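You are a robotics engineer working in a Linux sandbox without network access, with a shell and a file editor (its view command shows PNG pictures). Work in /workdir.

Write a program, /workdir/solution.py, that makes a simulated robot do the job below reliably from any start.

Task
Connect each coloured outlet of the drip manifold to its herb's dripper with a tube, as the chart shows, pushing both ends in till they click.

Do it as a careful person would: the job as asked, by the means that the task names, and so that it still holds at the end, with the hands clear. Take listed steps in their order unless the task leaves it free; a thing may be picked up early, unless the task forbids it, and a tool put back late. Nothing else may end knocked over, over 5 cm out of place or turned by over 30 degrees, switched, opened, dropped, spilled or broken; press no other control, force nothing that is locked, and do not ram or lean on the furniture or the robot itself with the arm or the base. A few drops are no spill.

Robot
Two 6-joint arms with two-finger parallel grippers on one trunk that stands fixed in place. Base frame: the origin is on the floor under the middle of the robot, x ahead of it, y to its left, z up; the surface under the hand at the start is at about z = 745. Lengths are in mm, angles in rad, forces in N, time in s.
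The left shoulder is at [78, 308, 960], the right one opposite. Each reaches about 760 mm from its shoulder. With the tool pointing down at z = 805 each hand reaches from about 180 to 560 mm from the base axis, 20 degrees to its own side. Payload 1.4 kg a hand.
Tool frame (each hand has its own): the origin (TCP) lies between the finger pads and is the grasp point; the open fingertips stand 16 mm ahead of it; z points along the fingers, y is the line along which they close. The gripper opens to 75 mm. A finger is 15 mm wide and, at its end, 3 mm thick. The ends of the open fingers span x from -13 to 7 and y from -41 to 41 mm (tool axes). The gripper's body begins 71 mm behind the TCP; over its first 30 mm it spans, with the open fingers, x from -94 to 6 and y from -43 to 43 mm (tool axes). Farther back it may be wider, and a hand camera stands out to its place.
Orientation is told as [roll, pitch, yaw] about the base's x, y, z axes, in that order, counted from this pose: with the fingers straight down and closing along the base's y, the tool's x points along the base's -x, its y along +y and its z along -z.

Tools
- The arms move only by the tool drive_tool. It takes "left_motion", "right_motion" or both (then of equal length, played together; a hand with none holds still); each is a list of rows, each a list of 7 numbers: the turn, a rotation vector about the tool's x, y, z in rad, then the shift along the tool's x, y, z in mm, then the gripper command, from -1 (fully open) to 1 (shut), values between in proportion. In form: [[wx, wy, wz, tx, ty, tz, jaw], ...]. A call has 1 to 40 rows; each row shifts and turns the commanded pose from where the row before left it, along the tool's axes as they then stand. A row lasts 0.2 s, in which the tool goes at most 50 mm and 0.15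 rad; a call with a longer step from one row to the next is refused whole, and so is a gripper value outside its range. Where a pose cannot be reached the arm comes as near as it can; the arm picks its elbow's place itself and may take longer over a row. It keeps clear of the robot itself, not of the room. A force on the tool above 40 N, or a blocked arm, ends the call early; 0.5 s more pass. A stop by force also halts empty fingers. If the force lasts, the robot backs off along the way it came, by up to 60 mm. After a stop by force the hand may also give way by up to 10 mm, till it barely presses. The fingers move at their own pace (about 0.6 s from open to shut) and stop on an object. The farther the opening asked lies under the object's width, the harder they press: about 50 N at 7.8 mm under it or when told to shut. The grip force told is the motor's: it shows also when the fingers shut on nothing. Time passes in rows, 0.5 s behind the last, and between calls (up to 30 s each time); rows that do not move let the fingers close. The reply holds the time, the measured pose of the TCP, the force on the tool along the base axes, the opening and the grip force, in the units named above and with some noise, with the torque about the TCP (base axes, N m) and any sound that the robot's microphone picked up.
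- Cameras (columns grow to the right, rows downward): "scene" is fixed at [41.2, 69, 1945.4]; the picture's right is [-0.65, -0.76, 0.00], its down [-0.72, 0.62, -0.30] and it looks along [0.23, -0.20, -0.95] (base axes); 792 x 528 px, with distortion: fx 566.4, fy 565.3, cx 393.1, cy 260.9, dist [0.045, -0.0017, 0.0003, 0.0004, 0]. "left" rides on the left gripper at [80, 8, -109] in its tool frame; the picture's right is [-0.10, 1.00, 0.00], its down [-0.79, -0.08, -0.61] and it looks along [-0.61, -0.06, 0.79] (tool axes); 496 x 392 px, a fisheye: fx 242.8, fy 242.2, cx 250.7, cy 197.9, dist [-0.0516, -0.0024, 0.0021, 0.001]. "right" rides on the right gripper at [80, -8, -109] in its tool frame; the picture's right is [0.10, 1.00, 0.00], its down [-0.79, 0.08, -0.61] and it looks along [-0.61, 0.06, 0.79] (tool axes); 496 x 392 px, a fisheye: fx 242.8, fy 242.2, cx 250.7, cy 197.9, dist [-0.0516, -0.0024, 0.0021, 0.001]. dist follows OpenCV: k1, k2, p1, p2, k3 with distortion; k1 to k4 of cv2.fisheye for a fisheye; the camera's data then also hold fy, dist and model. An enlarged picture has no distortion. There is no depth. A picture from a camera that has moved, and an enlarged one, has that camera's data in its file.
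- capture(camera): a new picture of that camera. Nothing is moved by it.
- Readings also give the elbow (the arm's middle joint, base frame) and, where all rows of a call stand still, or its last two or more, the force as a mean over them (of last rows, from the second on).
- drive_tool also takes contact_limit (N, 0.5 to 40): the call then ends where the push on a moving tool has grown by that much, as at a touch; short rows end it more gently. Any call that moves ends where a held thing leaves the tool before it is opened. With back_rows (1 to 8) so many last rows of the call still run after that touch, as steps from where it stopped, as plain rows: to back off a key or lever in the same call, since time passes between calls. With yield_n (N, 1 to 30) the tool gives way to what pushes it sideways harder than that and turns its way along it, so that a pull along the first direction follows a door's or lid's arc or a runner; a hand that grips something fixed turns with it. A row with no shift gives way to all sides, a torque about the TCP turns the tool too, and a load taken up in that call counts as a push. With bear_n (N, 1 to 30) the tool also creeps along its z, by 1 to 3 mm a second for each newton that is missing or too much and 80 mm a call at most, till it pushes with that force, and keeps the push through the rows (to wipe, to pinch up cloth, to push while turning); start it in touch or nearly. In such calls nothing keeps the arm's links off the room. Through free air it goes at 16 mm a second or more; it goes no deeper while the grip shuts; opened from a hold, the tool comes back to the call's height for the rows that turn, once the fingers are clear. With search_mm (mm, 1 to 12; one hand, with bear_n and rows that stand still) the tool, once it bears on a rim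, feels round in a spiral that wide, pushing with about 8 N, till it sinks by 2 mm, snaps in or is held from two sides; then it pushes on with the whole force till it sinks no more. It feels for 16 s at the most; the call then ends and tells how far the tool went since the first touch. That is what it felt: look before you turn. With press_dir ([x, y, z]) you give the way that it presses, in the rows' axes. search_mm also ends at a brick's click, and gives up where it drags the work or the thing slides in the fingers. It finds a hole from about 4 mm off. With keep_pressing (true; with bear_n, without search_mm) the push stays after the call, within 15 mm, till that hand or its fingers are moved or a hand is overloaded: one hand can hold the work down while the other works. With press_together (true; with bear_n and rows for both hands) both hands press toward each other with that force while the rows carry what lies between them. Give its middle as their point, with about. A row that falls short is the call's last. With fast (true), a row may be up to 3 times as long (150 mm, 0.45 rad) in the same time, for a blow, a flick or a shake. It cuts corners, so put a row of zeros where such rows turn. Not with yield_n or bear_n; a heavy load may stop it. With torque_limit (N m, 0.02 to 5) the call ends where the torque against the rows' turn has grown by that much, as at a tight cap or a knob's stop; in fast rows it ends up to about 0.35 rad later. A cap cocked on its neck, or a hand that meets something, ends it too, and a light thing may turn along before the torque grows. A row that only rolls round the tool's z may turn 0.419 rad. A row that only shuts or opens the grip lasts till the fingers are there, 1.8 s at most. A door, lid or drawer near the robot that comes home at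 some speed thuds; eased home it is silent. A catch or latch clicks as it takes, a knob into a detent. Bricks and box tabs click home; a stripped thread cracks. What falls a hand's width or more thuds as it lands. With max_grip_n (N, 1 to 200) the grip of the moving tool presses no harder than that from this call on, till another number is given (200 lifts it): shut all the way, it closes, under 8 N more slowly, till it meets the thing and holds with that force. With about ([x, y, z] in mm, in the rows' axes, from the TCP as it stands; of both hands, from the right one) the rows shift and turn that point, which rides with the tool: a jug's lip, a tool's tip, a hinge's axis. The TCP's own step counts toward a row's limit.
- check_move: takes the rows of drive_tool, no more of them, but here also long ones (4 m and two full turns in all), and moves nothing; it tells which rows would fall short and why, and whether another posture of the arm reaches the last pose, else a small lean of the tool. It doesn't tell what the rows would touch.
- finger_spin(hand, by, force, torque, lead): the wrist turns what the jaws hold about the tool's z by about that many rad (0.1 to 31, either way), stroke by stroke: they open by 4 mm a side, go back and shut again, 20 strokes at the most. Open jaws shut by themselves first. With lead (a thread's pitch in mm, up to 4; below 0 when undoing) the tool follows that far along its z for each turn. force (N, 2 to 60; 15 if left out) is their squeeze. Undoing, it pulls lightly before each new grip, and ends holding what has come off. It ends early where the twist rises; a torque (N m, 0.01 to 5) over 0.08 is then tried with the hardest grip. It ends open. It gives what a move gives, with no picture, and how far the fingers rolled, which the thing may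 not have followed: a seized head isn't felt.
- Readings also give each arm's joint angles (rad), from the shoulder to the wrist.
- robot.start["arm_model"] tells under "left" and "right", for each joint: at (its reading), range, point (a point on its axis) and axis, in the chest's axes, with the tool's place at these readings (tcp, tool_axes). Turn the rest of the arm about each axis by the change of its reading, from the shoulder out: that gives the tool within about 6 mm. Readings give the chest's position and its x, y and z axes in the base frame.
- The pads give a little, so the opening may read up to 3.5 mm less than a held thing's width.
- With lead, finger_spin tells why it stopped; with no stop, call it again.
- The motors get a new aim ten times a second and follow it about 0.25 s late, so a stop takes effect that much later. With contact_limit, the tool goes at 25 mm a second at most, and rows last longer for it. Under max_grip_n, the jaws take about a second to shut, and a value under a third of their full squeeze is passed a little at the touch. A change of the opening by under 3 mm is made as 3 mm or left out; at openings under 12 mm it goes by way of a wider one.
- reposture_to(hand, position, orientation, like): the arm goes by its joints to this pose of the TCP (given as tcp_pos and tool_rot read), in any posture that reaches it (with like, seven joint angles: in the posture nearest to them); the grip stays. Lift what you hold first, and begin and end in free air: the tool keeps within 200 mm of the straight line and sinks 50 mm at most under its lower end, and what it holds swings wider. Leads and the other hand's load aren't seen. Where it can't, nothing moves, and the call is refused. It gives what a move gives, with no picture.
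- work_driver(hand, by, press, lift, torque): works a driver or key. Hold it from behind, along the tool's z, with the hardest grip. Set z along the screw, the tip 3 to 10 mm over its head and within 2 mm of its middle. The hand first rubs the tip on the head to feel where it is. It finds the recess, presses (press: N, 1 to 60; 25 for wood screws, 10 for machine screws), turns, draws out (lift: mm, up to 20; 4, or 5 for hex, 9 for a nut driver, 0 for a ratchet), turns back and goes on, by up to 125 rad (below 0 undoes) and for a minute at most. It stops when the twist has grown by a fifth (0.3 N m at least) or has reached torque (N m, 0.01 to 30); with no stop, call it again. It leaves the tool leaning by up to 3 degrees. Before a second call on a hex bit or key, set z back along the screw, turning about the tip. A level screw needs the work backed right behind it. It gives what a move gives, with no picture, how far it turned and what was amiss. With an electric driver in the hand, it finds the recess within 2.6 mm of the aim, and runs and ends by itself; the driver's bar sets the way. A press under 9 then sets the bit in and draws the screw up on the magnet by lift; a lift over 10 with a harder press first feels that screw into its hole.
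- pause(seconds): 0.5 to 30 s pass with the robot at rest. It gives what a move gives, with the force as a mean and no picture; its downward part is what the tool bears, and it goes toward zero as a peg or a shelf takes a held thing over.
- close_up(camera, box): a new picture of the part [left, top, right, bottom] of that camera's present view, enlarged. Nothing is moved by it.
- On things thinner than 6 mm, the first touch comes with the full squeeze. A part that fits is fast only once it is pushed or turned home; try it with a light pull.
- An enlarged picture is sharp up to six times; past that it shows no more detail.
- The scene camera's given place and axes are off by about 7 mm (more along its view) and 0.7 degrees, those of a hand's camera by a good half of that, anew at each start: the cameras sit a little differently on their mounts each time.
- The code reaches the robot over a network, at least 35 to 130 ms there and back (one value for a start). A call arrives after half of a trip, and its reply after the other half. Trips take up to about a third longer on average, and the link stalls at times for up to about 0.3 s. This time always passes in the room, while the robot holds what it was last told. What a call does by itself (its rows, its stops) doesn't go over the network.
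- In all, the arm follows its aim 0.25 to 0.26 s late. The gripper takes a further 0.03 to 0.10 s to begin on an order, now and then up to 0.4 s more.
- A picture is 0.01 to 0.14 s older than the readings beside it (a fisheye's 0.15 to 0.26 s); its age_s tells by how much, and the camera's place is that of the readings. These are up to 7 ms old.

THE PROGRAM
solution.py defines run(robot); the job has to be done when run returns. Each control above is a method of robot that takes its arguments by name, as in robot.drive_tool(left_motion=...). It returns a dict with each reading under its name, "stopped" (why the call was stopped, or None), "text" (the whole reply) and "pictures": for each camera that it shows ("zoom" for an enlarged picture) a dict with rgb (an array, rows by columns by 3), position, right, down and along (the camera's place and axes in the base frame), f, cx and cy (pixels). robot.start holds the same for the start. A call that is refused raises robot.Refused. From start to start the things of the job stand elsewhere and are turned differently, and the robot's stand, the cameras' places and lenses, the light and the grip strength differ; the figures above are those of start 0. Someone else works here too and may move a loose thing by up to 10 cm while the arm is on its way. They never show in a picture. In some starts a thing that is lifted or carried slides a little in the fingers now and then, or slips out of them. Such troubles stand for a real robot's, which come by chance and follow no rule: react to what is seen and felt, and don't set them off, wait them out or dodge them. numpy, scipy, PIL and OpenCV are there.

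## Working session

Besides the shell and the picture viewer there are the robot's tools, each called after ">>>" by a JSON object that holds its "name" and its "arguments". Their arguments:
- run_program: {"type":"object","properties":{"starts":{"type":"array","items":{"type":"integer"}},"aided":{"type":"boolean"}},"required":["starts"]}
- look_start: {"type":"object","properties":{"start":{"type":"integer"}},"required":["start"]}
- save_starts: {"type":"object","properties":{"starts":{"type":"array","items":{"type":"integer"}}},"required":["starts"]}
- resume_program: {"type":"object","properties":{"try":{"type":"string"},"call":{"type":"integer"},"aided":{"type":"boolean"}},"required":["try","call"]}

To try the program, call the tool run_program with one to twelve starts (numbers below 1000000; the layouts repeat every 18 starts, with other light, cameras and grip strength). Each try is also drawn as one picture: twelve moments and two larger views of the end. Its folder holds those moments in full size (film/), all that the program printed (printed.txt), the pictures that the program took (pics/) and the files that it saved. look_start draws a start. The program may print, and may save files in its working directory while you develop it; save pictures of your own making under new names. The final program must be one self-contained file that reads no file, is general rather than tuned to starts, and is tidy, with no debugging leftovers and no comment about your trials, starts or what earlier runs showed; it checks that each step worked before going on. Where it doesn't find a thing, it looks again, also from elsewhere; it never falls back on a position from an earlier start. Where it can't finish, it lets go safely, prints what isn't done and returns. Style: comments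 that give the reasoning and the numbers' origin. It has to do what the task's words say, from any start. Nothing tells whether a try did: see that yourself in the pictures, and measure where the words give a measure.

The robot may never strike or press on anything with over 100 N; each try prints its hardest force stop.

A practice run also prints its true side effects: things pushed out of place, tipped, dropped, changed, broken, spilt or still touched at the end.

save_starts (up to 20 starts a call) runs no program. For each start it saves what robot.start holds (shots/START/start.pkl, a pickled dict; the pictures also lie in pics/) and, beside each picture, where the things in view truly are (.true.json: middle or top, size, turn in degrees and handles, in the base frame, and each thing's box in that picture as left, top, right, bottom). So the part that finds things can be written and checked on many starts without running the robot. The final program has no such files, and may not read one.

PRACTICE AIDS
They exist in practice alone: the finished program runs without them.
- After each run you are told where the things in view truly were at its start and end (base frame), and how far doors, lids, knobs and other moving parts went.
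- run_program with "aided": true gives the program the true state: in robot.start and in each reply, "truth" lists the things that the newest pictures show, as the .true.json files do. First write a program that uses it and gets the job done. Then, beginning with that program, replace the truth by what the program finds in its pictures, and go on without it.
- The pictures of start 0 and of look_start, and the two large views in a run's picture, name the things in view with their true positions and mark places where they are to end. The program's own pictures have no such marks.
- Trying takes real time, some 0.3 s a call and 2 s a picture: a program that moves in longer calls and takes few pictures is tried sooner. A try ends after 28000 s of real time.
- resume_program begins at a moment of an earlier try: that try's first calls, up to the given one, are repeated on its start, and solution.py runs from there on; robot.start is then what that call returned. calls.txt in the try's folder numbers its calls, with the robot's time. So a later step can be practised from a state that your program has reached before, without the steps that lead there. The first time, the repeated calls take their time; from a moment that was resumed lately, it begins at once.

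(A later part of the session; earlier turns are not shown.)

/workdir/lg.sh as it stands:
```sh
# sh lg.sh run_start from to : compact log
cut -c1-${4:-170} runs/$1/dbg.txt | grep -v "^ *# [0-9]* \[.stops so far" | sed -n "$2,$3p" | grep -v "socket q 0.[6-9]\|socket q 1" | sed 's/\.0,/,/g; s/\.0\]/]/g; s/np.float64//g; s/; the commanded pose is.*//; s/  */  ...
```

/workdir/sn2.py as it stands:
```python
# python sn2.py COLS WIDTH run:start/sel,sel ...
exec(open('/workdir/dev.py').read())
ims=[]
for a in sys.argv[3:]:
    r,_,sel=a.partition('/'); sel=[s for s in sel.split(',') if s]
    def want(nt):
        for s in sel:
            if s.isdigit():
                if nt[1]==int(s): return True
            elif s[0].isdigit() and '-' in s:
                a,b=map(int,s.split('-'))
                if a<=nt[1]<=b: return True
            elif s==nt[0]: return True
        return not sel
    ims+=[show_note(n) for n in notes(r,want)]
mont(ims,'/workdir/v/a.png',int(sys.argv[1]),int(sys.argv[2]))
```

>>> {"name": "run_program", "arguments": {"starts": [11], "aided": true}}

```text
start 11: the program ran to its end; ended at 1886 s after 1355 calls; force stops 0; side effects: none; picture: runs/042_start11/film.png
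truly, at the start (base frame, mm): drip tube middle [416.0, 214.0, 749.0]; tube connector middle [256.0, 211.0, 752.0], turned -89.0 degrees; tube connector middle [576.0, 216.0, 752.0], turned -89.0 degrees; drip tube middle [403.0, -446.0, 749.0]; tube connector middle [258.0, -381.0, 752.0], turned -119.0 degrees; tube connector middle [557.0, -482.0, 752.0], turned -98.0 degrees; drip tube middle [340.0, 186.0, 749.0]; tube connector middle [180.0, 183.0, 752.0], turned -89.0 degrees; tube connector middle [500.0, 190.0, 752.0], turned -89.0 degrees; drip tube middle [378.0, -391.0, 751.0]; tube connector middle [220.0, -418.0, 752.0], turned 97.0 degrees; tube connector middle [532.0, -351.0, 753.0], turned 108.0 degrees; drip tube middle [391.0, 295.0, 749.0]; tube connector middle [231.0, 291.0, 752.0], turned -89.0 degrees; tube connector middle [551.0, 298.0, 752.0], turned -89.0 degrees; drip tube middle [370.0, -506.0, 749.0]
truly, at the end (base frame, mm): drip tube middle [287.0, -128.0, 898.0]; tube connector middle [229.0, -156.0, 807.0], turned 43.0 degrees; tube connector middle [335.0, -100.0, 855.0], turned 59.0 degrees; drip tube middle [269.0, -81.0, 847.0]; tube connector middle [230.0, -44.0, 807.0], turned 46.0 degrees; tube connector middle [335.0, -173.0, 856.0], turned 38.0 degrees; drip tube middle [284.0, 80.0, 897.0]; tube connector middle [335.0, 122.0, 855.0], turned 2.0 degrees; tube connector middle [230.0, 12.0, 807.0], turned 69.0 degrees; drip tube middle [288.0, -261.0, 898.0]; tube connector middle [335.0, -323.0, 855.0], turned 171.0 degrees; tube connector middle [230.0, -211.0, 807.0], turned 126.0 degrees; drip tube middle [261.0, -75.0, 842.0]; tube connector middle [230.0, -100.0, 807.0], turned 15.0 degrees; tube connector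 middle [334.0, -26.0, 856.0], turned 106.0 degrees; drip tube middle [296.0, -288.0, 892.0]
READ [0 1 2 3 4 5 6] [1 0 4 2 3 6 5] [-0.18, 0.42, 0.64, 0.5]
  AGAIN the spigot does not find the hole 253
  AGAIN the connector does not turn in the fingers 413
TROUBLE the connector is not where it was seen 453
  AGAIN the connector does not turn in the fingers 570
MOVE left 609
TROUBLE the connector cannot be reached 609
MOVE left 624
TROUBLE the connector cannot be reached 624
TROUBLE the connector is not where it was seen 1009
MOVE left 1137
  AGAIN the connector does not turn in the fingers 1201
  AGAIN the connector does not turn in the fingers 1301
END 14 cpu 137
```

```bash
cd /workdir; grep -n "TUBE\|E2\|plugged\|AGAIN\|TROUBLE\|MOVE\|RELAY\|REGRASP\|put down\|recover\|carry\|SHIFT" runs/042_start11/dbg.txt | cut -c1-130
```

```text
4:TUBE (2, 11) right [7.7 3.2] [  18.8 -276.4    6.1] 41 74.8
14:  REGRASP 12.8 56
21:  carry 10 yaw 80 az 80 lean 44 n=69 
45:  carry 13 yaw -100 az -110 lean 27 n=104 
62:  plugged 13 n=126 t=196.9
64: E2 right 135 landed 259 err -2 tilt 60 askew -7 cost 2.9
72:  carry 11 yaw -70 az -90 lean 29 n=145 need 114
82:  carry 11 yaw -70 az -90 lean 38 n=162 need 114
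101:  plugged 11 n=181 t=264.8
102:SHIFT right 13 cost 0.8 yaw 90 az 90 slant 13 183
106:  carry 2 yaw -1 az -51 lean 15 n=193 need 178
159:  AGAIN the spigot does not find the hole 253
161:  carry 2 yaw -21 az -51 lean 17 n=257 need 153
192:  plugged 2 n=297 t=415.9
193:TUBE (6, 12) right [inf 4.9] [ -25.9 -381.4    6.3] 299 418.7
201:  carry 13 yaw -100 az -100 lean 36 n=311 
213:  carry 12 yaw -100 az -100 lean 10 n=330 
234:  plugged 12 n=354 t=492.8
236: E2 right 360 landed 239 err 2 tilt 51 askew -2 cost 3.7
244:  carry 4 yaw -41 az -41 lean 26 n=370 need 116
271:  AGAIN the connector does not turn in the fingers 413
273:  carry 5 yaw -59 az -19 lean 4 n=417 need 127
279:  carry 6 yaw -29 az 11 lean 6 n=430 need 125
294:  plugged 6 n=449 t=606.8
295:TUBE (5, 13) right [inf 5.4] [ -18.2 -319.2    6.5] 451 609.8
298:TROUBLE the connector is not where it was seen 453
300:TUBE (5, 13) right [inf 5.4] [  30.8 -402.1    6.4] 468 636.2
308:  carry 13 yaw -100 az -110 lean 36 n=480 
320:  carry 13 yaw -100 az -110 lean 28 n=500 
339:  plugged 13 n=519 t=699.2
341: E2 right 524 landed 212 err 5 tilt 33 askew -13 cost 4.4
349:  carry 10 yaw -70 az -90 lean 26 n=535 need 187
368:  AGAIN the connector does not turn in the fingers 570
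370:  carry 4 yaw -58 az -58 lean 13 n=574 need 166
376:  carry 5 yaw -6 az -46 lean 14 n=587 need 153
392:  plugged 5 n=607 t=814.6
393:TUBE (4, 10) left [8.7 8.1] [-60.6 284.6   6.5] 609 817.6
394:MOVE left 609
395:TROUBLE the connector cannot be reached 609
397:TUBE (4, 10) left [8.7 8.1] [-60.4 284.5   6.5] 624 844.3
398:MOVE left 624
399:TROUBLE the connector cannot be reached 624
402:TUBE (4, 10) left [8.7 8.1] [ 16.1 312.3   6.1] 673 950.2
412:  REGRASP 12.8 686
417:  carry 7 yaw 60 az 65 lean 38 n=694 
430:  carry 8 yaw 60 az 85 lean 16 n=714 
447:  plugged 8 n=737 t=1034.9
449: E2 left 746 landed 233 err 6 tilt 51 askew 16 cost 7.4
457:  carry 1 yaw -1 az 19 lean 25 n=756 need 102
473:  carry 10 yaw -10 az 90 lean 26 n=779 need 229
488:  plugged 10 n=801 t=1117.1
489:SHIFT right 8 cost 2.7 yaw -60 az -90 slant 13 803
493:  carry 4 yaw -2 az 28 lean 15 n=816 need 118
516:  plugged 4 n=841 t=1177.5
517:TUBE (3, 9) left [9.3 8.7] [ -9.2 392.1   6.1] 843 1180.7
527:  carry 7 yaw 60 az 65 lean 37 n=857 
540:  carry 8 yaw 50 az 90 lean 29 n=877 
561:  plugged 8 n=905 t=1264.8
563: E2 left 912 landed 224 err 5 tilt 44 askew 27 cost 8.0
571:  carry 1 yaw -1 az 19 lean 26 n=922 need 102
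586:  carry 9 yaw 20 az 90 lean 26 n=944 need 139
601:  plugged 9 n=966 t=1343.7
602:SHIFT right 8 cost 3.3 yaw -60 az -90 slant 13 968
606:  carry 3 yaw 5 az 35 lean 12 n=983 need 124
625:  plugged 3 n=1005 t=1404.6
626:TUBE (0, 8) right [4.4 2.2] [ 20.4 314.7   6.4] 1007 1407.5
629:TROUBLE the connector is not where it was seen 1009
631:TUBE (0, 8) left [4.4 2.1] [-12.5 501.9   6.1] 1021 1440.9
639:  carry 7 yaw 60 az 65 lean 35 n=1032 
651:  carry 8 yaw 30 az 95 lean 27 n=1051 
672:  plugged 8 n=1076 t=1522.1
674: E2 left 1083 landed 212 err 5 tilt 44 askew 36 cost 1.2
682:  carry 0 yaw -1 az -11 lean 30 n=1093 need 90
699:  carry 0 yaw -1 az -11 lean 19 n=1117 need 90
714:  plugged 0 n=1135 t=1593.0
715:TUBE (1, 7) left [10.4  8.8] [-61.1 285.2   6.2] 1137 1596.2
716:MOVE left 1137
723:  put down at [  0.  370.    6.2] 0 1146
727:TUBE (1, 7) left [10.4  8.8] [  2.9 375.2   6.1] 1160 1639.0
739:  carry 7 yaw 0 az 65 lean 43 n=1177 
755:  AGAIN the connector does not turn in the fingers 1201
757:  carry 7 yaw 80 az 90 lean 4 n=1205 
768:  carry 7 yaw 80 az 90 lean 1 n=1223 
783:  plugged 7 n=1242 t=1746.3
785: E2 left 1247 landed 238 err -6 tilt 54 askew 11 cost 4.7
793:  carry 1 yaw -14 az 46 lean 22 n=1258 need 181
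817:  AGAIN the connector does not turn in the fingers 1301
819:  carry 1 yaw 16 az 46 lean 10 n=1305 need 141
831:  carry 1 yaw 6 az 46 lean 12 n=1325 need 153
846:  plugged 1 n=1344 t=1868.6
```

View /workdir/runs/042_start11/film.png

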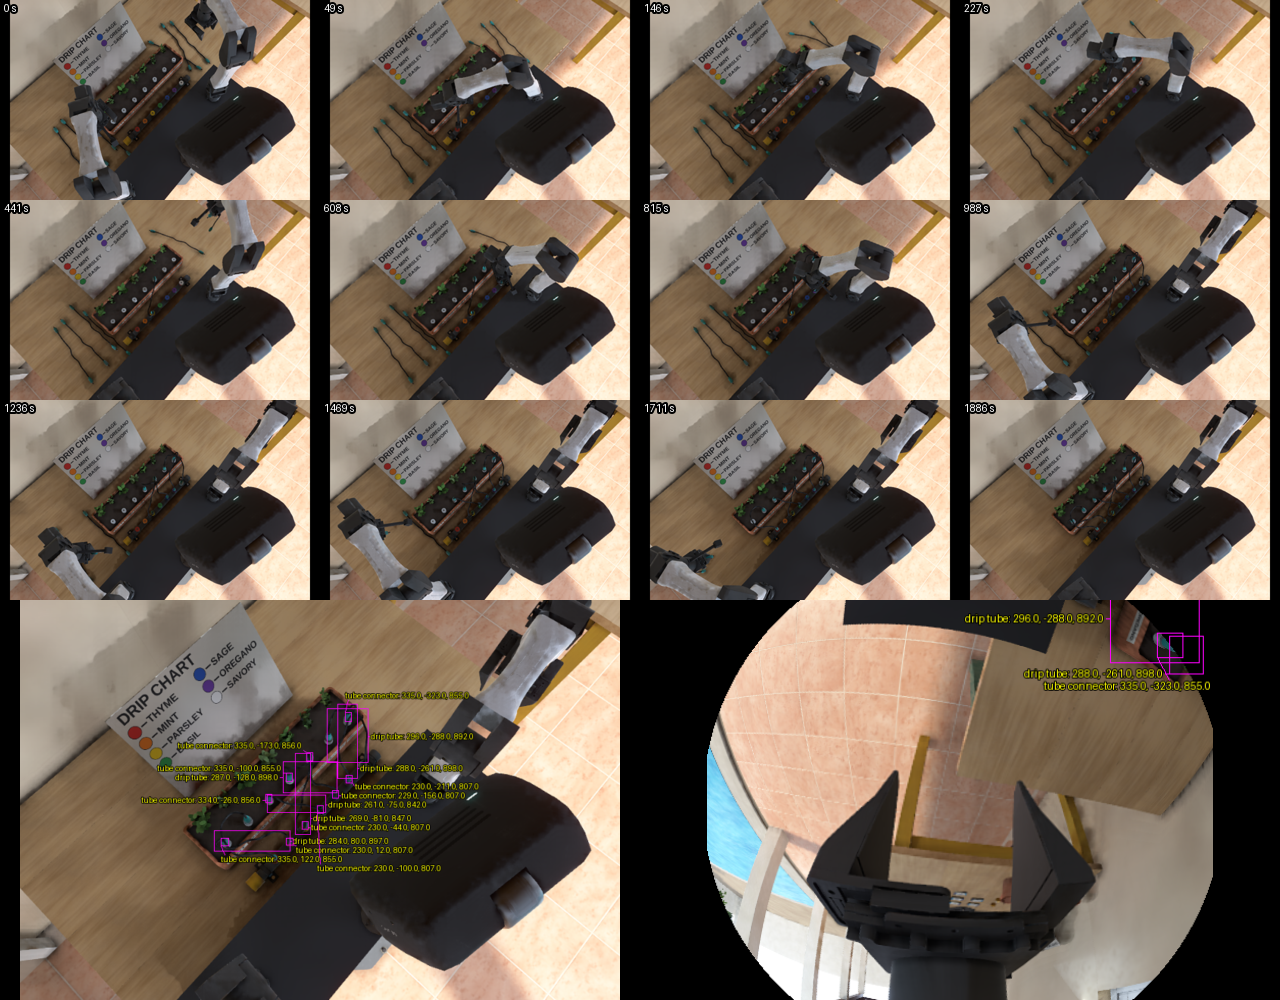

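```bash
cd /workdir; sh lg.sh 042_start11 102 192 170
```

```text
SHIFT right 13 cost 0.8 yaw 90 az 90 slant 13 183
 held slant 15.5 lat -0.3 face [ 1.9 0.5 26.6] over 18.7 q 0.76 tilt 2.4 w 13.1 ([335, -322, 855], 158, 1)
 # 191 ['heard=pop']
 held slant 14.8 lat 0.1 face [ 1.8 0.5 26. ] over 18.1 q 0.79 tilt 1.7 w 12.8 ([336, -321, 891], 158, 1)
 carry 2 yaw -1 az -51 lean 15 n=193 need 178
 held slant 16.2 lat -0.3 face [ 0.8 0.5 27.6] over 19.3 q 0.76 tilt 1.6 w 12.8 ([233, -52, 835], 67, 3)
 held slant 15.6 lat -0.2 face [ 0.5 1.1 27. ] over 18.7 q 0.76 tilt 1.9 w 12.8 ([232, -51, 827], 67, 4)
 entry drop 0.0 ([233, -47, 817], 67, 4)
 held slant 17.0 lat -0.2 face [ 0.2 0.6 28.1] over 19.6 q 0.89 tilt 1.8 w 12.8 ([233, -47, 817], 67, 4)
 socket q 0.54 [-1.6 4. -0.1] tip [ 5.7 -3.5 -2.6]
 touch: top-tip [-3.1 3.6 -0. ] moved [ 1.3 -0.1 -2.5] ([233, -47, 817], 67, 4)
 entry drop 0.2 ([232, -47, 817], 67, 4)
 held slant 17.0 lat -0.0 face [-0.5 1.1 28.5] over 19.7 q 0.86 tilt 1.0 w 12.8 ([232, -47, 817], 67, 4)
 socket q 0.44 [-1. 4. -0.6] tip [ 4.9 -3. -2.5]
 touch: top-tip [-2.7 3.1 0.2] moved [-0.2 0. 0.3] ([232, -47, 817], 67, 4)
 entry drop 0.0 ([231, -47, 817], 67, 4)
 held slant 16.9 lat -0.1 face [ 0.1 0.9 28.3] over 19.7 q 0.92 tilt 1.0 w 12.8 ([231, -47, 817], 67, 4)
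 socket q 0.45 [-1.4 4. -0.5] tip [ 3.6 -3.2 -2.3]
 touch: top-tip [-1.3 3.3 0. ] moved [-0. 0.1 -0.3] ([231, -47, 817], 67, 4)
 entry drop 0.2 ([230, -47, 817], 67, 4)
 held slant 17.2 lat -0.0 face [-0.3 1.3 28.3] over 19.6 q 0.86 tilt 0.8 w 12.8 ([230, -47, 817], 67, 4)
 socket q 0.46 [-1.4 4.5 -0.5] tip [ 2.7 -3.4 -2.4]
 touch: top-tip [-0.5 3.5 0.2] moved [-0.2 0.5 0.2] ([230, -47, 817], 67, 4)
 entry drop 0.2 ([229, -46, 817], 67, 4)
 held slant 16.9 lat 0.0 face [-0.1 1. 28.5] over 19.9 q 0.88 tilt 0.9 w 12.8 ([229, -46, 817], 67, 4)
 socket q 0.40 [-1.2 4.3 -0.9] tip [ 2.1 -2.7 -2.2]
 touch: top-tip [-0. 2.8 0.2] moved [-0.1 -0.3 -0.2] ([229, -46, 817], 67, 4)
 entry drop 1.0 ([230, -44, 816], 67, 4)
 held slant 16.9 lat -0.0 face [-0.1 1.2 28.1] over 19.5 q 0.90 tilt 0.6 w 12.8 ([230, -44, 816], 67, 4)
 socket q 0.45 [-2.1 4.3 0.3] tip [ 3.5 -0.6 -3.9]
 touch: top-tip [-0.6 0.7 1. ] moved [0.2 0. 0.2] ([230, -44, 816], 67, 4)
 entry drop 1.0 ([230, -44, 816], 67, 4)
 held slant 16.8 lat -0.1 face [-0.3 0.9 28.1] over 19.5 q 0.93 tilt 0.5 w 12.8 ([230, -44, 816], 67, 4)
 socket q 0.41 [-1.6 4.2 -0. ] tip [ 3.5 -0.6 -3.5]
 touch: top-tip [-0.9 0.7 1. ] moved [ 0.1 -0. 0.1] ([230, -44, 816], 67, 4)
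 entry drop 1.2 ([230, -44, 816], 67, 4)
 held slant 16.9 lat -0.1 face [ 0. 0.8 28.1] over 19.6 q 0.87 tilt 0.5 w 12.8 ([230, -44, 816], 67, 4)
 socket q 0.41 [-1.1 4.2 -0.5] tip [ 2.3 -0.5 -3.3]
 touch: top-tip [-0.1 0.6 1.2] moved [ 0.2 -0.1 -0.2] ([230, -44, 816], 67, 4)
 entry drop 0.8 ([230, -45, 816], 67, 3)
 held slant 17.1 lat -0.0 face [ 0.3 0.7 28.5] over 20.0 q 0.94 tilt 0.2 w 12.8 ([230, -45, 816], 67, 3)
 socket q 0.45 [-1.7 4.1 -0.4] tip [ 2.9 -0.7 -3.5]
 touch: top-tip [-0.1 0.8 0.8] moved [-0.1 -0.1 -0.3] ([230, -45, 816], 67, 3)
 entry drop 1.1 ([230, -44, 816], 67, 4)
 held slant 17.1 lat 0.0 face [ 0.3 0.6 28.2] over 19.7 q 0.93 tilt 0.6 w 12.8 ([230, -44, 816], 67, 4)
 socket q 0.39 [-1.6 3.9 -0.2] tip [ 2.8 -0.4 -3.7]
 touch: top-tip [-0.1 0.5 1.1] moved [ 0.2 -0.1 0.1] ([230, -44, 816], 67, 4)
 entry drop 0.8 ([230, -45, 816], 67, 4)
 held slant 17.0 lat -0.0 face [-0.2 1.1 28. ] over 19.4 q 0.90 tilt 0.6 w 12.8 ([230, -45, 816], 67, 4)
 socket q 0.47 [-1.5 4.3 0. ] tip [ 2.7 -1.1 -3.3]
 touch: top-tip [-0.2 1.2 0.8] moved [-0. 0.4 0.4] ([230, -45, 816], 67, 4)
 entry drop 1.3 ([230, -44, 816], 66, 4)
 held slant 17.0 lat -0.0 face [ 0.2 1.3 28.1] over 19.5 q 0.86 tilt 0.5 w 12.8 ([230, -44, 816], 66, 4)
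 socket q 0.40 [-1.3 4.5 -0.5] tip [ 2. -0.6 -3.4]
 touch: top-tip [0.2 0.7 1.3] moved [-0.1 0.1 -0.2] ([230, -44, 816], 66, 4)
 AGAIN the spigot does not find the hole 253
 held slant 17.0 lat 0.1 face [-0. 0.9 28. ] over 19.5 q 0.82 tilt 1.7 w 12.8 ([227, -37, 855], 67, 3)
 carry 2 yaw -21 az -51 lean 17 n=257 need 153
 held slant 17.0 lat 0.0 face [-0.3 1. 27.8] over 19.2 q 0.84 tilt 2.7 w 12.8 ([223, -37, 835], 48, 2)
 held slant 16.7 lat 0.0 face [ 0. 1.2 27.6] over 19.1 q 0.92 tilt 1.3 w 12.8 ([222, -37, 827], 47, 2)
 entry drop 0.0 ([227, -34, 817], 47, 2)
 held slant 15.7 lat -0.2 face [ 0.7 0.8 25.8] over 17.6 q 0.87 tilt 0.2 w 12.8 ([227, -34, 817], 47, 2)
 socket q 0.59 [ 0.1 2.5 -0.2] tip [-5. 8.2 -0.9]
 touch: top-tip [ 6. -8.2 -0. ] moved [ 2. -1.2 -2.2] ([227, -34, 817], 47, 2)
 entry drop -0.1 ([228, -37, 817], 47, 2)
 held slant 16.5 lat -0.2 face [ 0. 1.3 27.3] over 18.8 q 0.83 tilt 2.2 w 12.8 ([228, -37, 817], 47, 2)
 touch: top-tip [ 5.5 -6.4 -0.1] moved [ 0.9 -0.5 -0.2] ([228, -37, 817], 47, 2)
 entry drop -0.0 ([226, -41, 817], 47, 2)
 held slant 16.5 lat -0.2 face [-0.2 1. 27.5] over 18.9 q 0.91 tilt 0.7 w 12.8 ([226, -41, 817], 47, 2)
 socket q 0.59 [ 2. 1.3 -0.7] tip [-3.2 1.3 -1.7]
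 touch: top-tip [ 4.9 -1.2 -0. ] moved [ 0.6 -0.4 0. ] ([226, -41, 817], 47, 2)
 entry drop 0.1 ([228, -40, 817], 47, 2)
 held slant 16.7 lat -0.0 face [ 0. 1.3 27.7] over 19.2 q 0.92 tilt 0.8 w 12.8 ([228, -40, 817], 47, 2)
 touch: top-tip [ 3. -3.1 0.1] moved [ 1.2 -0.7 -0.2] ([228, -40, 817], 47, 2)
 entry drop 1.3 ([230, -43, 816], 47, 2)
 held slant 16.4 lat -0.1 face [-0. 1.1 27.4] over 18.9 q 0.86 tilt 0.3 w 12.8 ([230, -43, 816], 47, 2)
 touch: top-tip [ 0.7 -1. 1.3] moved [-0.4 0.2 0.1] ([230, -43, 816], 47, 2)
 entry drop 2.9 ([230, -44, 814], 47, 2)
 press 15.0 [ 0.7 -0.3 12.2] ([229, -44, 812], 47, 2)
 # 295 ['heard=snap']
 press 22.0 [ 1.6 0.4 18.7] ([229, -44, 807], 46, 2)
 held slant 16.8 lat -0.1 face [-0.1 1.1 27. ] over 18.4 q 0.80 tilt 0.5 w 12.8 ([230, -44, 807], 47, 2)
 socket q 0.35 [ 0.2 2.9 -0.1] tip [ 4.5 -1. -11.2]
 plugged 2 n=297 t=415.9
```

```bash
cd /workdir; python sn2.py 6 300 042:11/184-300
```

```text
(no output)
```

View /workdir/v/a.png

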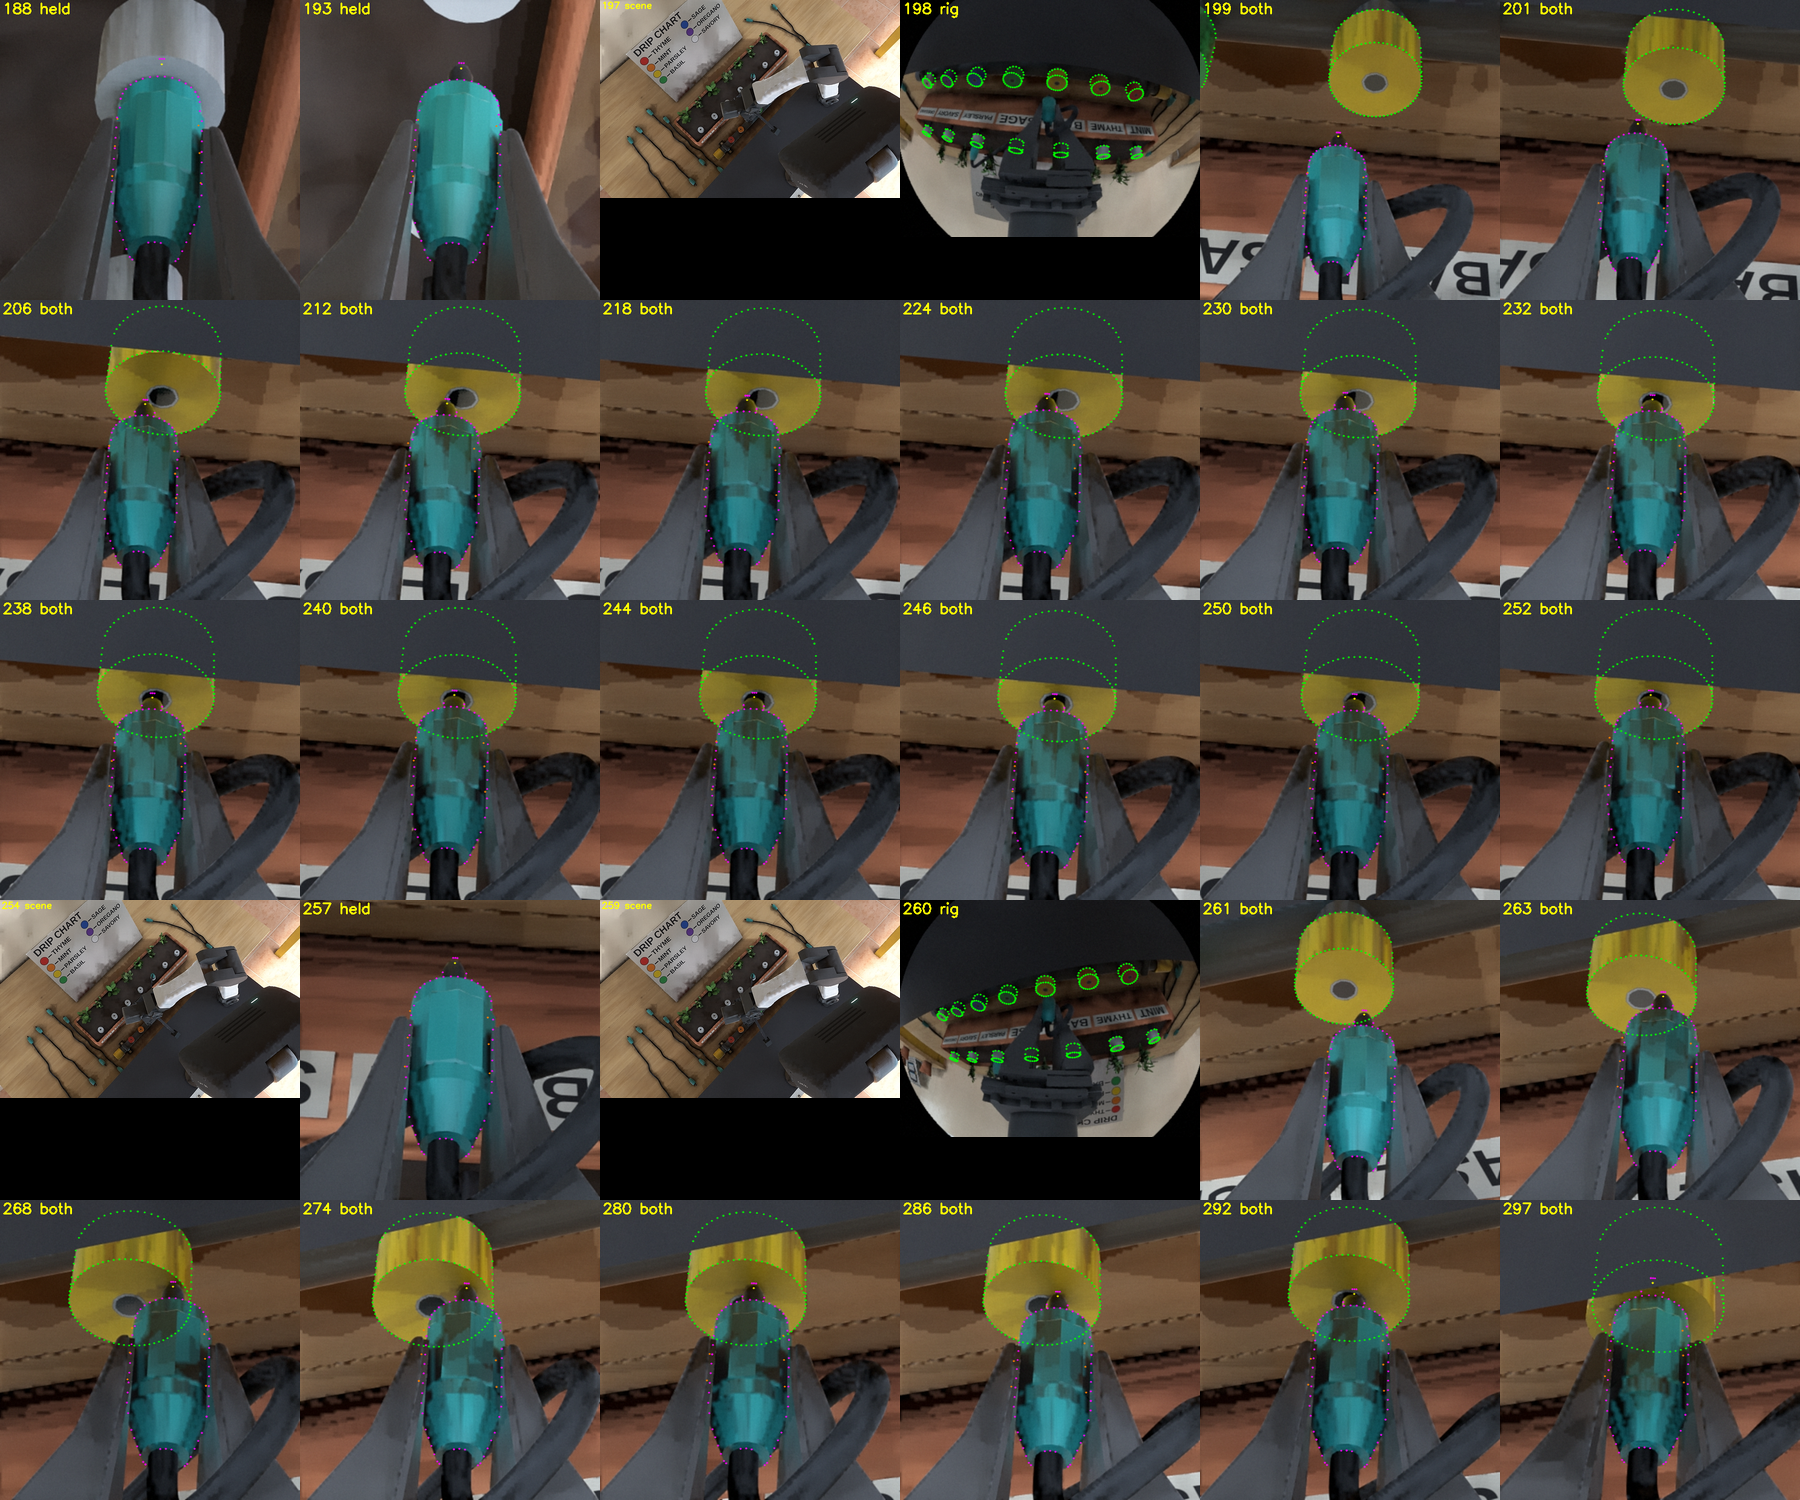

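```bash
cd /workdir; for r in "240 275" "345 372" "735 770" "790 832"; do sh lg.sh 042_start11 $r 110 | grep -v "socket q"; echo; done
```

```text
 rest q 0.82 tilt 55 az -100 [ 71.3 -375.7 11.1] ([271, -500, 752], -79, 90)
 rest q 0.80 tilt 55 az -100 [ 71.4 -375.5 11.1] ([271, -500, 752], -79, 90)
 miss 0.5 [0.4 0.2 0.3] [0. 0.6 0.4]
 held slant 65.7 lat 0.0 face [14.3 0.5 15.2] over 17.0 q 0.72 tilt 55.1 w 13.1 ([271, -500, 752], -79
 carry 4 yaw -41 az -41 lean 26 n=370 need 116
 held slant 61.5 lat 0.4 face [11.6 1.2 17.2] over 15.5 q 0.67 tilt 35.8 w 13.1 ([335, -173, 856], 38.
 pivot push 3.0 short 3.9 tilt 32/-18 off [-0. 2.9 2.5] give 3.8 (0, 12.2)
 pivot push 4.0 short 3.7 tilt 27/-18 off [-0. 2.7 1.8] give 3.8 (0.1, 12.0)
 pivot push 5.0 short 4.0 tilt 22/-18 off [0. 2.7 0.9] give 3.8 (0, 12.0)
 pivot push 6.1 short 3.4 tilt 16/-18 off [-0. 2.5 0.2] give 3.8 (0.1, 12.3)
 pivot push 7.0 short 0.1 tilt 2/-18 off [-0. 4.5 -0.4] give 3.8 (0.1, 12.3)
 pivot push 7.0 short -19.1 tilt -72/-18 off [-0. 4.4 13.7] give 3.9 (0.1, 13.0)
 held slant 32.7 lat 0.5 face [ 8.5 1.3 18.7] over 14.2 q 0.93 tilt 7.4 w 13.1 ([230, -44, 807], 46,
 pivot push 3.0 short 0.3 tilt 16/-4 off [ 0. -1.8 -2.3] give 4.3 (0.1, 11.6)
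 pivot push 3.1 short 4.7 tilt 13/-4 off [-0. -1.1 -0.6] give 4.3 (0, 11.9)
 pivot push 4.2 short 4.4 tilt 9/-4 off [-0. -1.1 -0.4] give 4.2 (0.1, 11.5)
 pivot push 5.2 short 3.4 tilt 4/-4 off [ 0. -1.2 0.4] give 4.2 (0.1, 12.1)
 pivot push 6.0 short 2.0 tilt 1/-4 off [-0. -0.5 0.5] give 4.2 (0, 11.3)
 pivot push 6.5 short 1.4 tilt -1/-4 off [-0. -1. 0.6] give 4.2 (0, 11.7)
 pivot push 6.8 short -0.8 tilt -6/-4 off [ 0. -0.6 0.7] give 4.2 (0.1, 12.3)
 held slant 11.7 lat 0.1 face [ 1.4 0.9 21.8] over 14.0 q 0.92 tilt 7.0 w 13.1 ([335, -173, 856], 38.0
 pivot push 3.0 short 2.2 tilt 1/-4 off [-0. -0. 0.3] give 4.2 (0, 12.3)
 pivot push 3.5 short 1.5 tilt -0/-4 off [-0. -0.5 0.3] give 4.2 (0, 12.2)
 pivot push 3.9 short 1.6 tilt -0/-4 off [ 0. -0.2 0.1] give 4.2 (0, 12.4)
 pivot push 4.2 short 1.3 tilt -1/-4 off [ 0. -0.4 -0.2] give 4.2 (0.1, 11.9)
 pivot push 4.6 short 1.2 tilt -1/-4 off [ 0. -0.5 -0.1] give 4.2 (0.2, 11.2)
 held slant 10.7 lat 0.0 face [ 0.8 1. 22.3] over 14.3 q 0.86 tilt 6.3 w 13.1 ([335, -173, 856], 38.0
 AGAIN the connector does not turn in the fingers 413
 held slant 10.3 lat 0.3 face [ 1.2 1.4 22.1] over 14.3 q 0.83 tilt 5.9 w 13.1 ([335, -173, 856], 38.0
 carry 5 yaw -59 az -19 lean 4 n=417 need 127
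 held slant 13.8 lat 0.1 face [ 0.1 1.5 24.5] over 16.3 q 0.96 tilt 9.9 w 13.1 ([335, -173, 856], 38.0

 rest q 0.99 tilt 35 az -115 [ 65.5 -423.2 16.3] ([296, -524, 762], 171, 33)
 rest q 1.03 tilt 34 az -114 [ 65. -423.8 16.7] ([296, -524, 762], 171, 33)
 miss -0.1 [ 0.1 -0.4 -0.7] [1.2 0.4 0.6]
 held slant 66.4 lat -0.4 face [14.1 0.5 13.7] over 16.2 q 0.80 tilt 34.4 w 12.8 ([295, -523, 762], 17
 carry 10 yaw -70 az -90 lean 26 n=535 need 187
 held slant 66.1 lat -0.1 face [12.8 1.3 15.6] over 15.7 q 0.65 tilt 40.2 w 12.8 ([344, -125, 879], 60
 pivot push 3.0 short 2.5 tilt 32/-17 off [ 0. 0. -1.5] give 4.7 (0.2, 13.7)
 pivot push 3.5 short 3.2 tilt 26/-17 off [ 0. 0. -0.6] give 4.7 (0.1, 9.7)
 pivot push 4.2 short 1.9 tilt 16/-17 off [0. 0.5 0.8] give 4.7 (0.1, 10.3)
 pivot push 4.6 short 2.2 tilt 7/-17 off [-0. 0.3 1. ] give 4.7 (0.1, 10.6)
 pivot push 5.1 short 2.2 tilt -2/-17 off [0. 0.3 1.1] give 4.8 (0.1, 10.1)
 pivot push 5.5 short 2.4 tilt -11/-17 off [-0. 0.1 1.5] give 4.8 (0.1, 10.1)
 pivot push 6.0 short 0.9 tilt -15/-17 off [-0. -0.1 1.4] give 4.8 (0, 9.8)
 held slant 19.9 lat -0.1 face [ 3.6 1.6 23.3] over 16.0 q 0.74 tilt 7.5 w 12.8 ([338, -112, 875], 65.
 pivot push 3.0 short 1.3 tilt -7/-10 off [-0. -1.5 -0.8] give 4.8 (0, 13.6)
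 held slant 20.3 lat 0.1 face [ 3.1 1.8 24.3] over 16.7 q 0.80 tilt 1.1 w 12.8 ([338, -113, 872], 65.0
 pivot push 3.0 short 1.6 tilt -6/-10 off [-0. -0.7 -0.9] give 4.8 (0.1, 13.5)
 pivot push 3.3 short 1.2 tilt -7/-10 off [ 0. -0.5 -0.7] give 4.8 (0.1, 13.4)
 held slant 19.0 lat -0.1 face [ 2.8 1.6 24.4] over 16.7 q 0.84 tilt 0.7 w 12.8 ([340, -114, 872], 65.
 AGAIN the connector does not turn in the fingers 570
 held slant 18.0 lat -0.3 face [ 3.4 1.7 22.7] over 15.3 q 0.76 tilt 1.9 w 12.8 ([340, -115, 907], 65.
 carry 4 yaw -58 az -58 lean 13 n=574 need 166
 held slant 18.7 lat 0.1 face [ 2.1 1.4 24.4] over 16.5 q 0.92 tilt 5.6 w 12.8 ([238, -172, 831], 77.0

 miss 2.7 [ 2.9 0.9 -0.6] [-0.5 0.4 4.6]
 rest q 0.75 tilt 92 az 175 [ 12.9 374.3 5.2] ([244, 272, 752], -94, 90)
 miss -1.0 [-0.7 0.3 -1.4] [ 0.2 -0.2 2.6]
 held slant 77.2 lat 0.1 face [11.6 0.6 13.2] over 13.4 q 0.67 tilt 92.1 w 13.1 ([244, 274, 752], -94.
 carry 7 yaw 0 az 65 lean 43 n=1177 
 lower out 300 height 340 far [105.2 493.2 269.3] launch 0.82 0
 hanging [[114, -29, -236, 780]]
 held slant 79.4 lat 0.4 face [13. 0.5 10. ] over 14.2 q 0.43 tilt 35.5 w 12.8 ([364, 123, 878], -77.
 pivot push 3.0 short -0.5 tilt 21/-18 off [-0. 1.3 -3.6] give 4.5 (11.8, 0.1)
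 pivot push 2.9 short 3.1 tilt 15/-18 off [-0. 1.9 2.9] give 4.4 (12.2, 0.0)
 pivot push 3.6 short 4.1 tilt 10/-18 off [-0. 1.4 3. ] give 4.3 (11.9, 0.0)
 pivot push 4.5 short 5.5 tilt 9/-18 off [-0. 1. 2.8] give 4.3 (12.5, 0.0)
 pivot push 5.8 short 4.6 tilt 6/-18 off [-0. 1. 1.2] give 4.3 (12.5, 0.1)
 pivot push 6.9 short 5.0 tilt 4/-18 off [-0. 0.7 0.7] give 4.3 (12, 0.1)
 pivot push 8.1 short 4.2 tilt -0/-18 off [-0. 0.7 -0.7] give 4.3 (11.9, 0.0)
 pivot push 9.0 short 3.1 tilt -7/-18 off [-0. -0.3 -2.1] give 4.3 (11.1, 0.1)
 pivot push 9.8 short -2.1 tilt -23/-18 off [-0. -2.1 -2.1] give 4.3 (11.8, 0.0)
 held slant 33.5 lat 0.2 face [ 3.3 1. 23.5] over 15.3 q 0.79 tilt 10.0 w 12.8 ([346, 120, 869], -76.
 AGAIN the connector does not turn in the fingers 1201
 held slant 34.3 lat 0.2 face [ 2.6 0.7 24.4] over 15.6 q 0.88 tilt 9.3 w 12.8 ([344, 121, 905], -76.0
 carry 7 yaw 80 az 90 lean 4 n=1205 
 lower out 300 height 450 far [ 92. 442.2 239.8] launch 0.82 80
 hanging [[113, -10, -220, 765]]
 held slant 33.3 lat -0.4 face [ 2.5 1.4 25.8] over 16.8 q 0.37 tilt 29.9 w 12.8 ([339, 144, 880], 1.0
 pivot push 3.0 short 3.1 tilt 22/-4 off [-0. 0.1 -1.4] give 4.6 (13.6, 0.1)
 pivot push 3.7 short 1.8 tilt 12/-4 off [-0. 0.1 -1.1] give 4.6 (13.2, 0.1)
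 pivot push 4.1 short 0.9 tilt 0/-4 off [ 0. 0.3 -0.3] give 4.7 (10.2, 0.0)
 pivot push 4.3 short -1.0 tilt -6/-4 off [-0. 0.4 0.8] give 4.7 (10.2, 0.0)
 held slant 1.4 lat -0.4 face [-6.7 1.2 26.7] over 18.5 q 0.85 tilt 3.0 w 12.8 ([337, 135, 874], 0, 
 carry 7 yaw 80 az 90 lean 1 n=1223 
 held slant 1.5 lat -0.6 face [-7. 1.2 26.9] over 18.7 q 0.79 tilt 0.3 w 12.8 ([336, 121, 883], 0, 

 rest q 0.92 tilt 57 az 91 [143.7 447.3 9.5] ([375, 348, 757], -21, 56)
 miss 1.8 [ 2.2 -2. -0.3] [-0.9 -0.6 0.7]
 held slant 62.0 lat 0.2 face [15.4 -0.1 14.1] over 17.4 q 0.89 tilt 55.8 w 12.8 ([377, 348, 758], -23.
 carry 1 yaw -14 az 46 lean 22 n=1258 need 181
 held slant 63.4 lat 0.3 face [16.3 0.4 14.3] over 18.3 q 0.85 tilt 41.4 w 12.8 ([257, 6, 825], 45, 
 pivot push 3.0 short 0.8 tilt 29/-13 off [ 0. 0.8 -3. ] give 5.9 (11, 0.0)
 pivot push 3.1 short 3.6 tilt 23/-13 off [ 0. 1. -2.6] give 5.8 (11.3, 0.1)
 pivot push 3.8 short 5.1 tilt 20/-13 off [0. 0.7 0.3] give 5.8 (11.2, 0.1)
 pivot push 4.6 short 4.0 tilt 14/-13 off [0. 1.1 0.8] give 5.7 (11.5, 0.0)
 pivot push 5.3 short 5.0 tilt 10/-13 off [-0. 1.3 0.8] give 5.7 (11.1, 0.0)
 pivot push 6.2 short 2.9 tilt 2/-13 off [-0. 1. 0.5] give 5.7 (11.3, 0.1)
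 pivot push 6.7 short 4.9 tilt -2/-13 off [0. 0.6 0.5] give 5.6 (11.2, 0.1)
 pivot push 7.6 short 4.1 tilt -5/-13 off [0. 0.5 0.5] give 5.6 (11.2, 0.1)
 pivot push 8.3 short 3.0 tilt -7/-13 off [-0. 0.5 0.1] give 5.6 (11.4, 0.0)
 pivot push 8.9 short 2.0 tilt -9/-13 off [-0. 0.7 0.5] give 5.6 (11.8, 0.0)
 pivot push 9.2 short 1.7 tilt -9/-13 off [-0. 0.8 0.4] give 5.6 (11.3, 0.0)
 pivot push 9.5 short 1.0 tilt -11/-13 off [-0. 0.5 -0.4] give 5.6 (11.7, 0.1)
 held slant 19.5 lat -0.4 face [ 6.3 0.4 20.8] over 14.5 q 0.73 tilt 2.7 w 12.8 ([240, 14, 823], 46,
 pivot push 3.0 short 1.5 tilt -1/-4 off [-0. 1.1 -1.3] give 6.2 (11.6, 0.0)
 pivot push 3.2 short 1.0 tilt -2/-4 off [ 0. 1.1 -1. ] give 6.1 (11.7, 0.1)
 held slant 19.3 lat 0.0 face [ 6.3 0.2 20.2] over 14.0 q 0.78 tilt 6.6 w 12.8 ([245, 10, 820], 46, 
 pivot push 3.0 short 0.3 tilt -3/-4 off [ 0. 0.8 -1.7] give 6.2 (11.8, 0.0)
 held slant 21.4 lat 0.3 face [ 5.3 0.5 22.8] over 16.1 q 0.85 tilt 9.0 w 12.8 ([245, 10, 817], 47, 
 AGAIN the connector does not turn in the fingers 1301
 held slant 21.2 lat 0.1 face [ 5.2 0.1 23. ] over 16.3 q 0.78 tilt 9.5 w 12.8 ([244, 12, 848], 47, 
 carry 1 yaw 16 az 46 lean 10 n=1305 need 141
 held slant 19.6 lat 0.1 face [ 6. 1. 21.9] over 15.4 q 0.79 tilt 9.9 w 12.8 ([247, 18, 830], 77, 
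 pivot push 3.0 short 2.9 tilt 2/-10 off [-0. 1.3 -1.3] give 5.0 (12, 0.0)
 pivot push 3.6 short 4.5 tilt 0/-10 off [ 0. 2.1 -0.3] give 4.9 (11.9, 0.0)
 pivot push 4.5 short 4.1 tilt -1/-10 off [-0. 2.1 -0.2] give 4.9 (11.8, 0.0)
 pivot push 5.3 short 3.1 tilt -3/-10 off [-0. 1.8 -0.4] give 4.9 (12.3, 0.1)
 pivot push 5.9 short 2.6 tilt -4/-10 off [-0. 1.4 -0.2] give 4.9 (11.5, 0.1)
 pivot push 6.5 short 1.5 tilt -7/-10 off [-0. 1.6 -0.2] give 4.9 (11.7, 0.1)
 pivot push 6.8 short 0.4 tilt -9/-10 off [-0. 1.6 -0.1] give 4.9 (12.3, 0.0)
 held slant 12.5 lat 0.1 face [ 3.4 0.7 22.9] over 15.5 q 0.83 tilt 2.4 w 12.8 ([241, 18, 825], 79, 
 carry 1 yaw 6 az 46 lean 12 n=1325 need 153
 held slant 13.4 lat 0.3 face [ 2.9 0.7 24. ] over 16.4 q 0.85 tilt 1.0 w 12.8 ([228, 12, 833], 69, 
```

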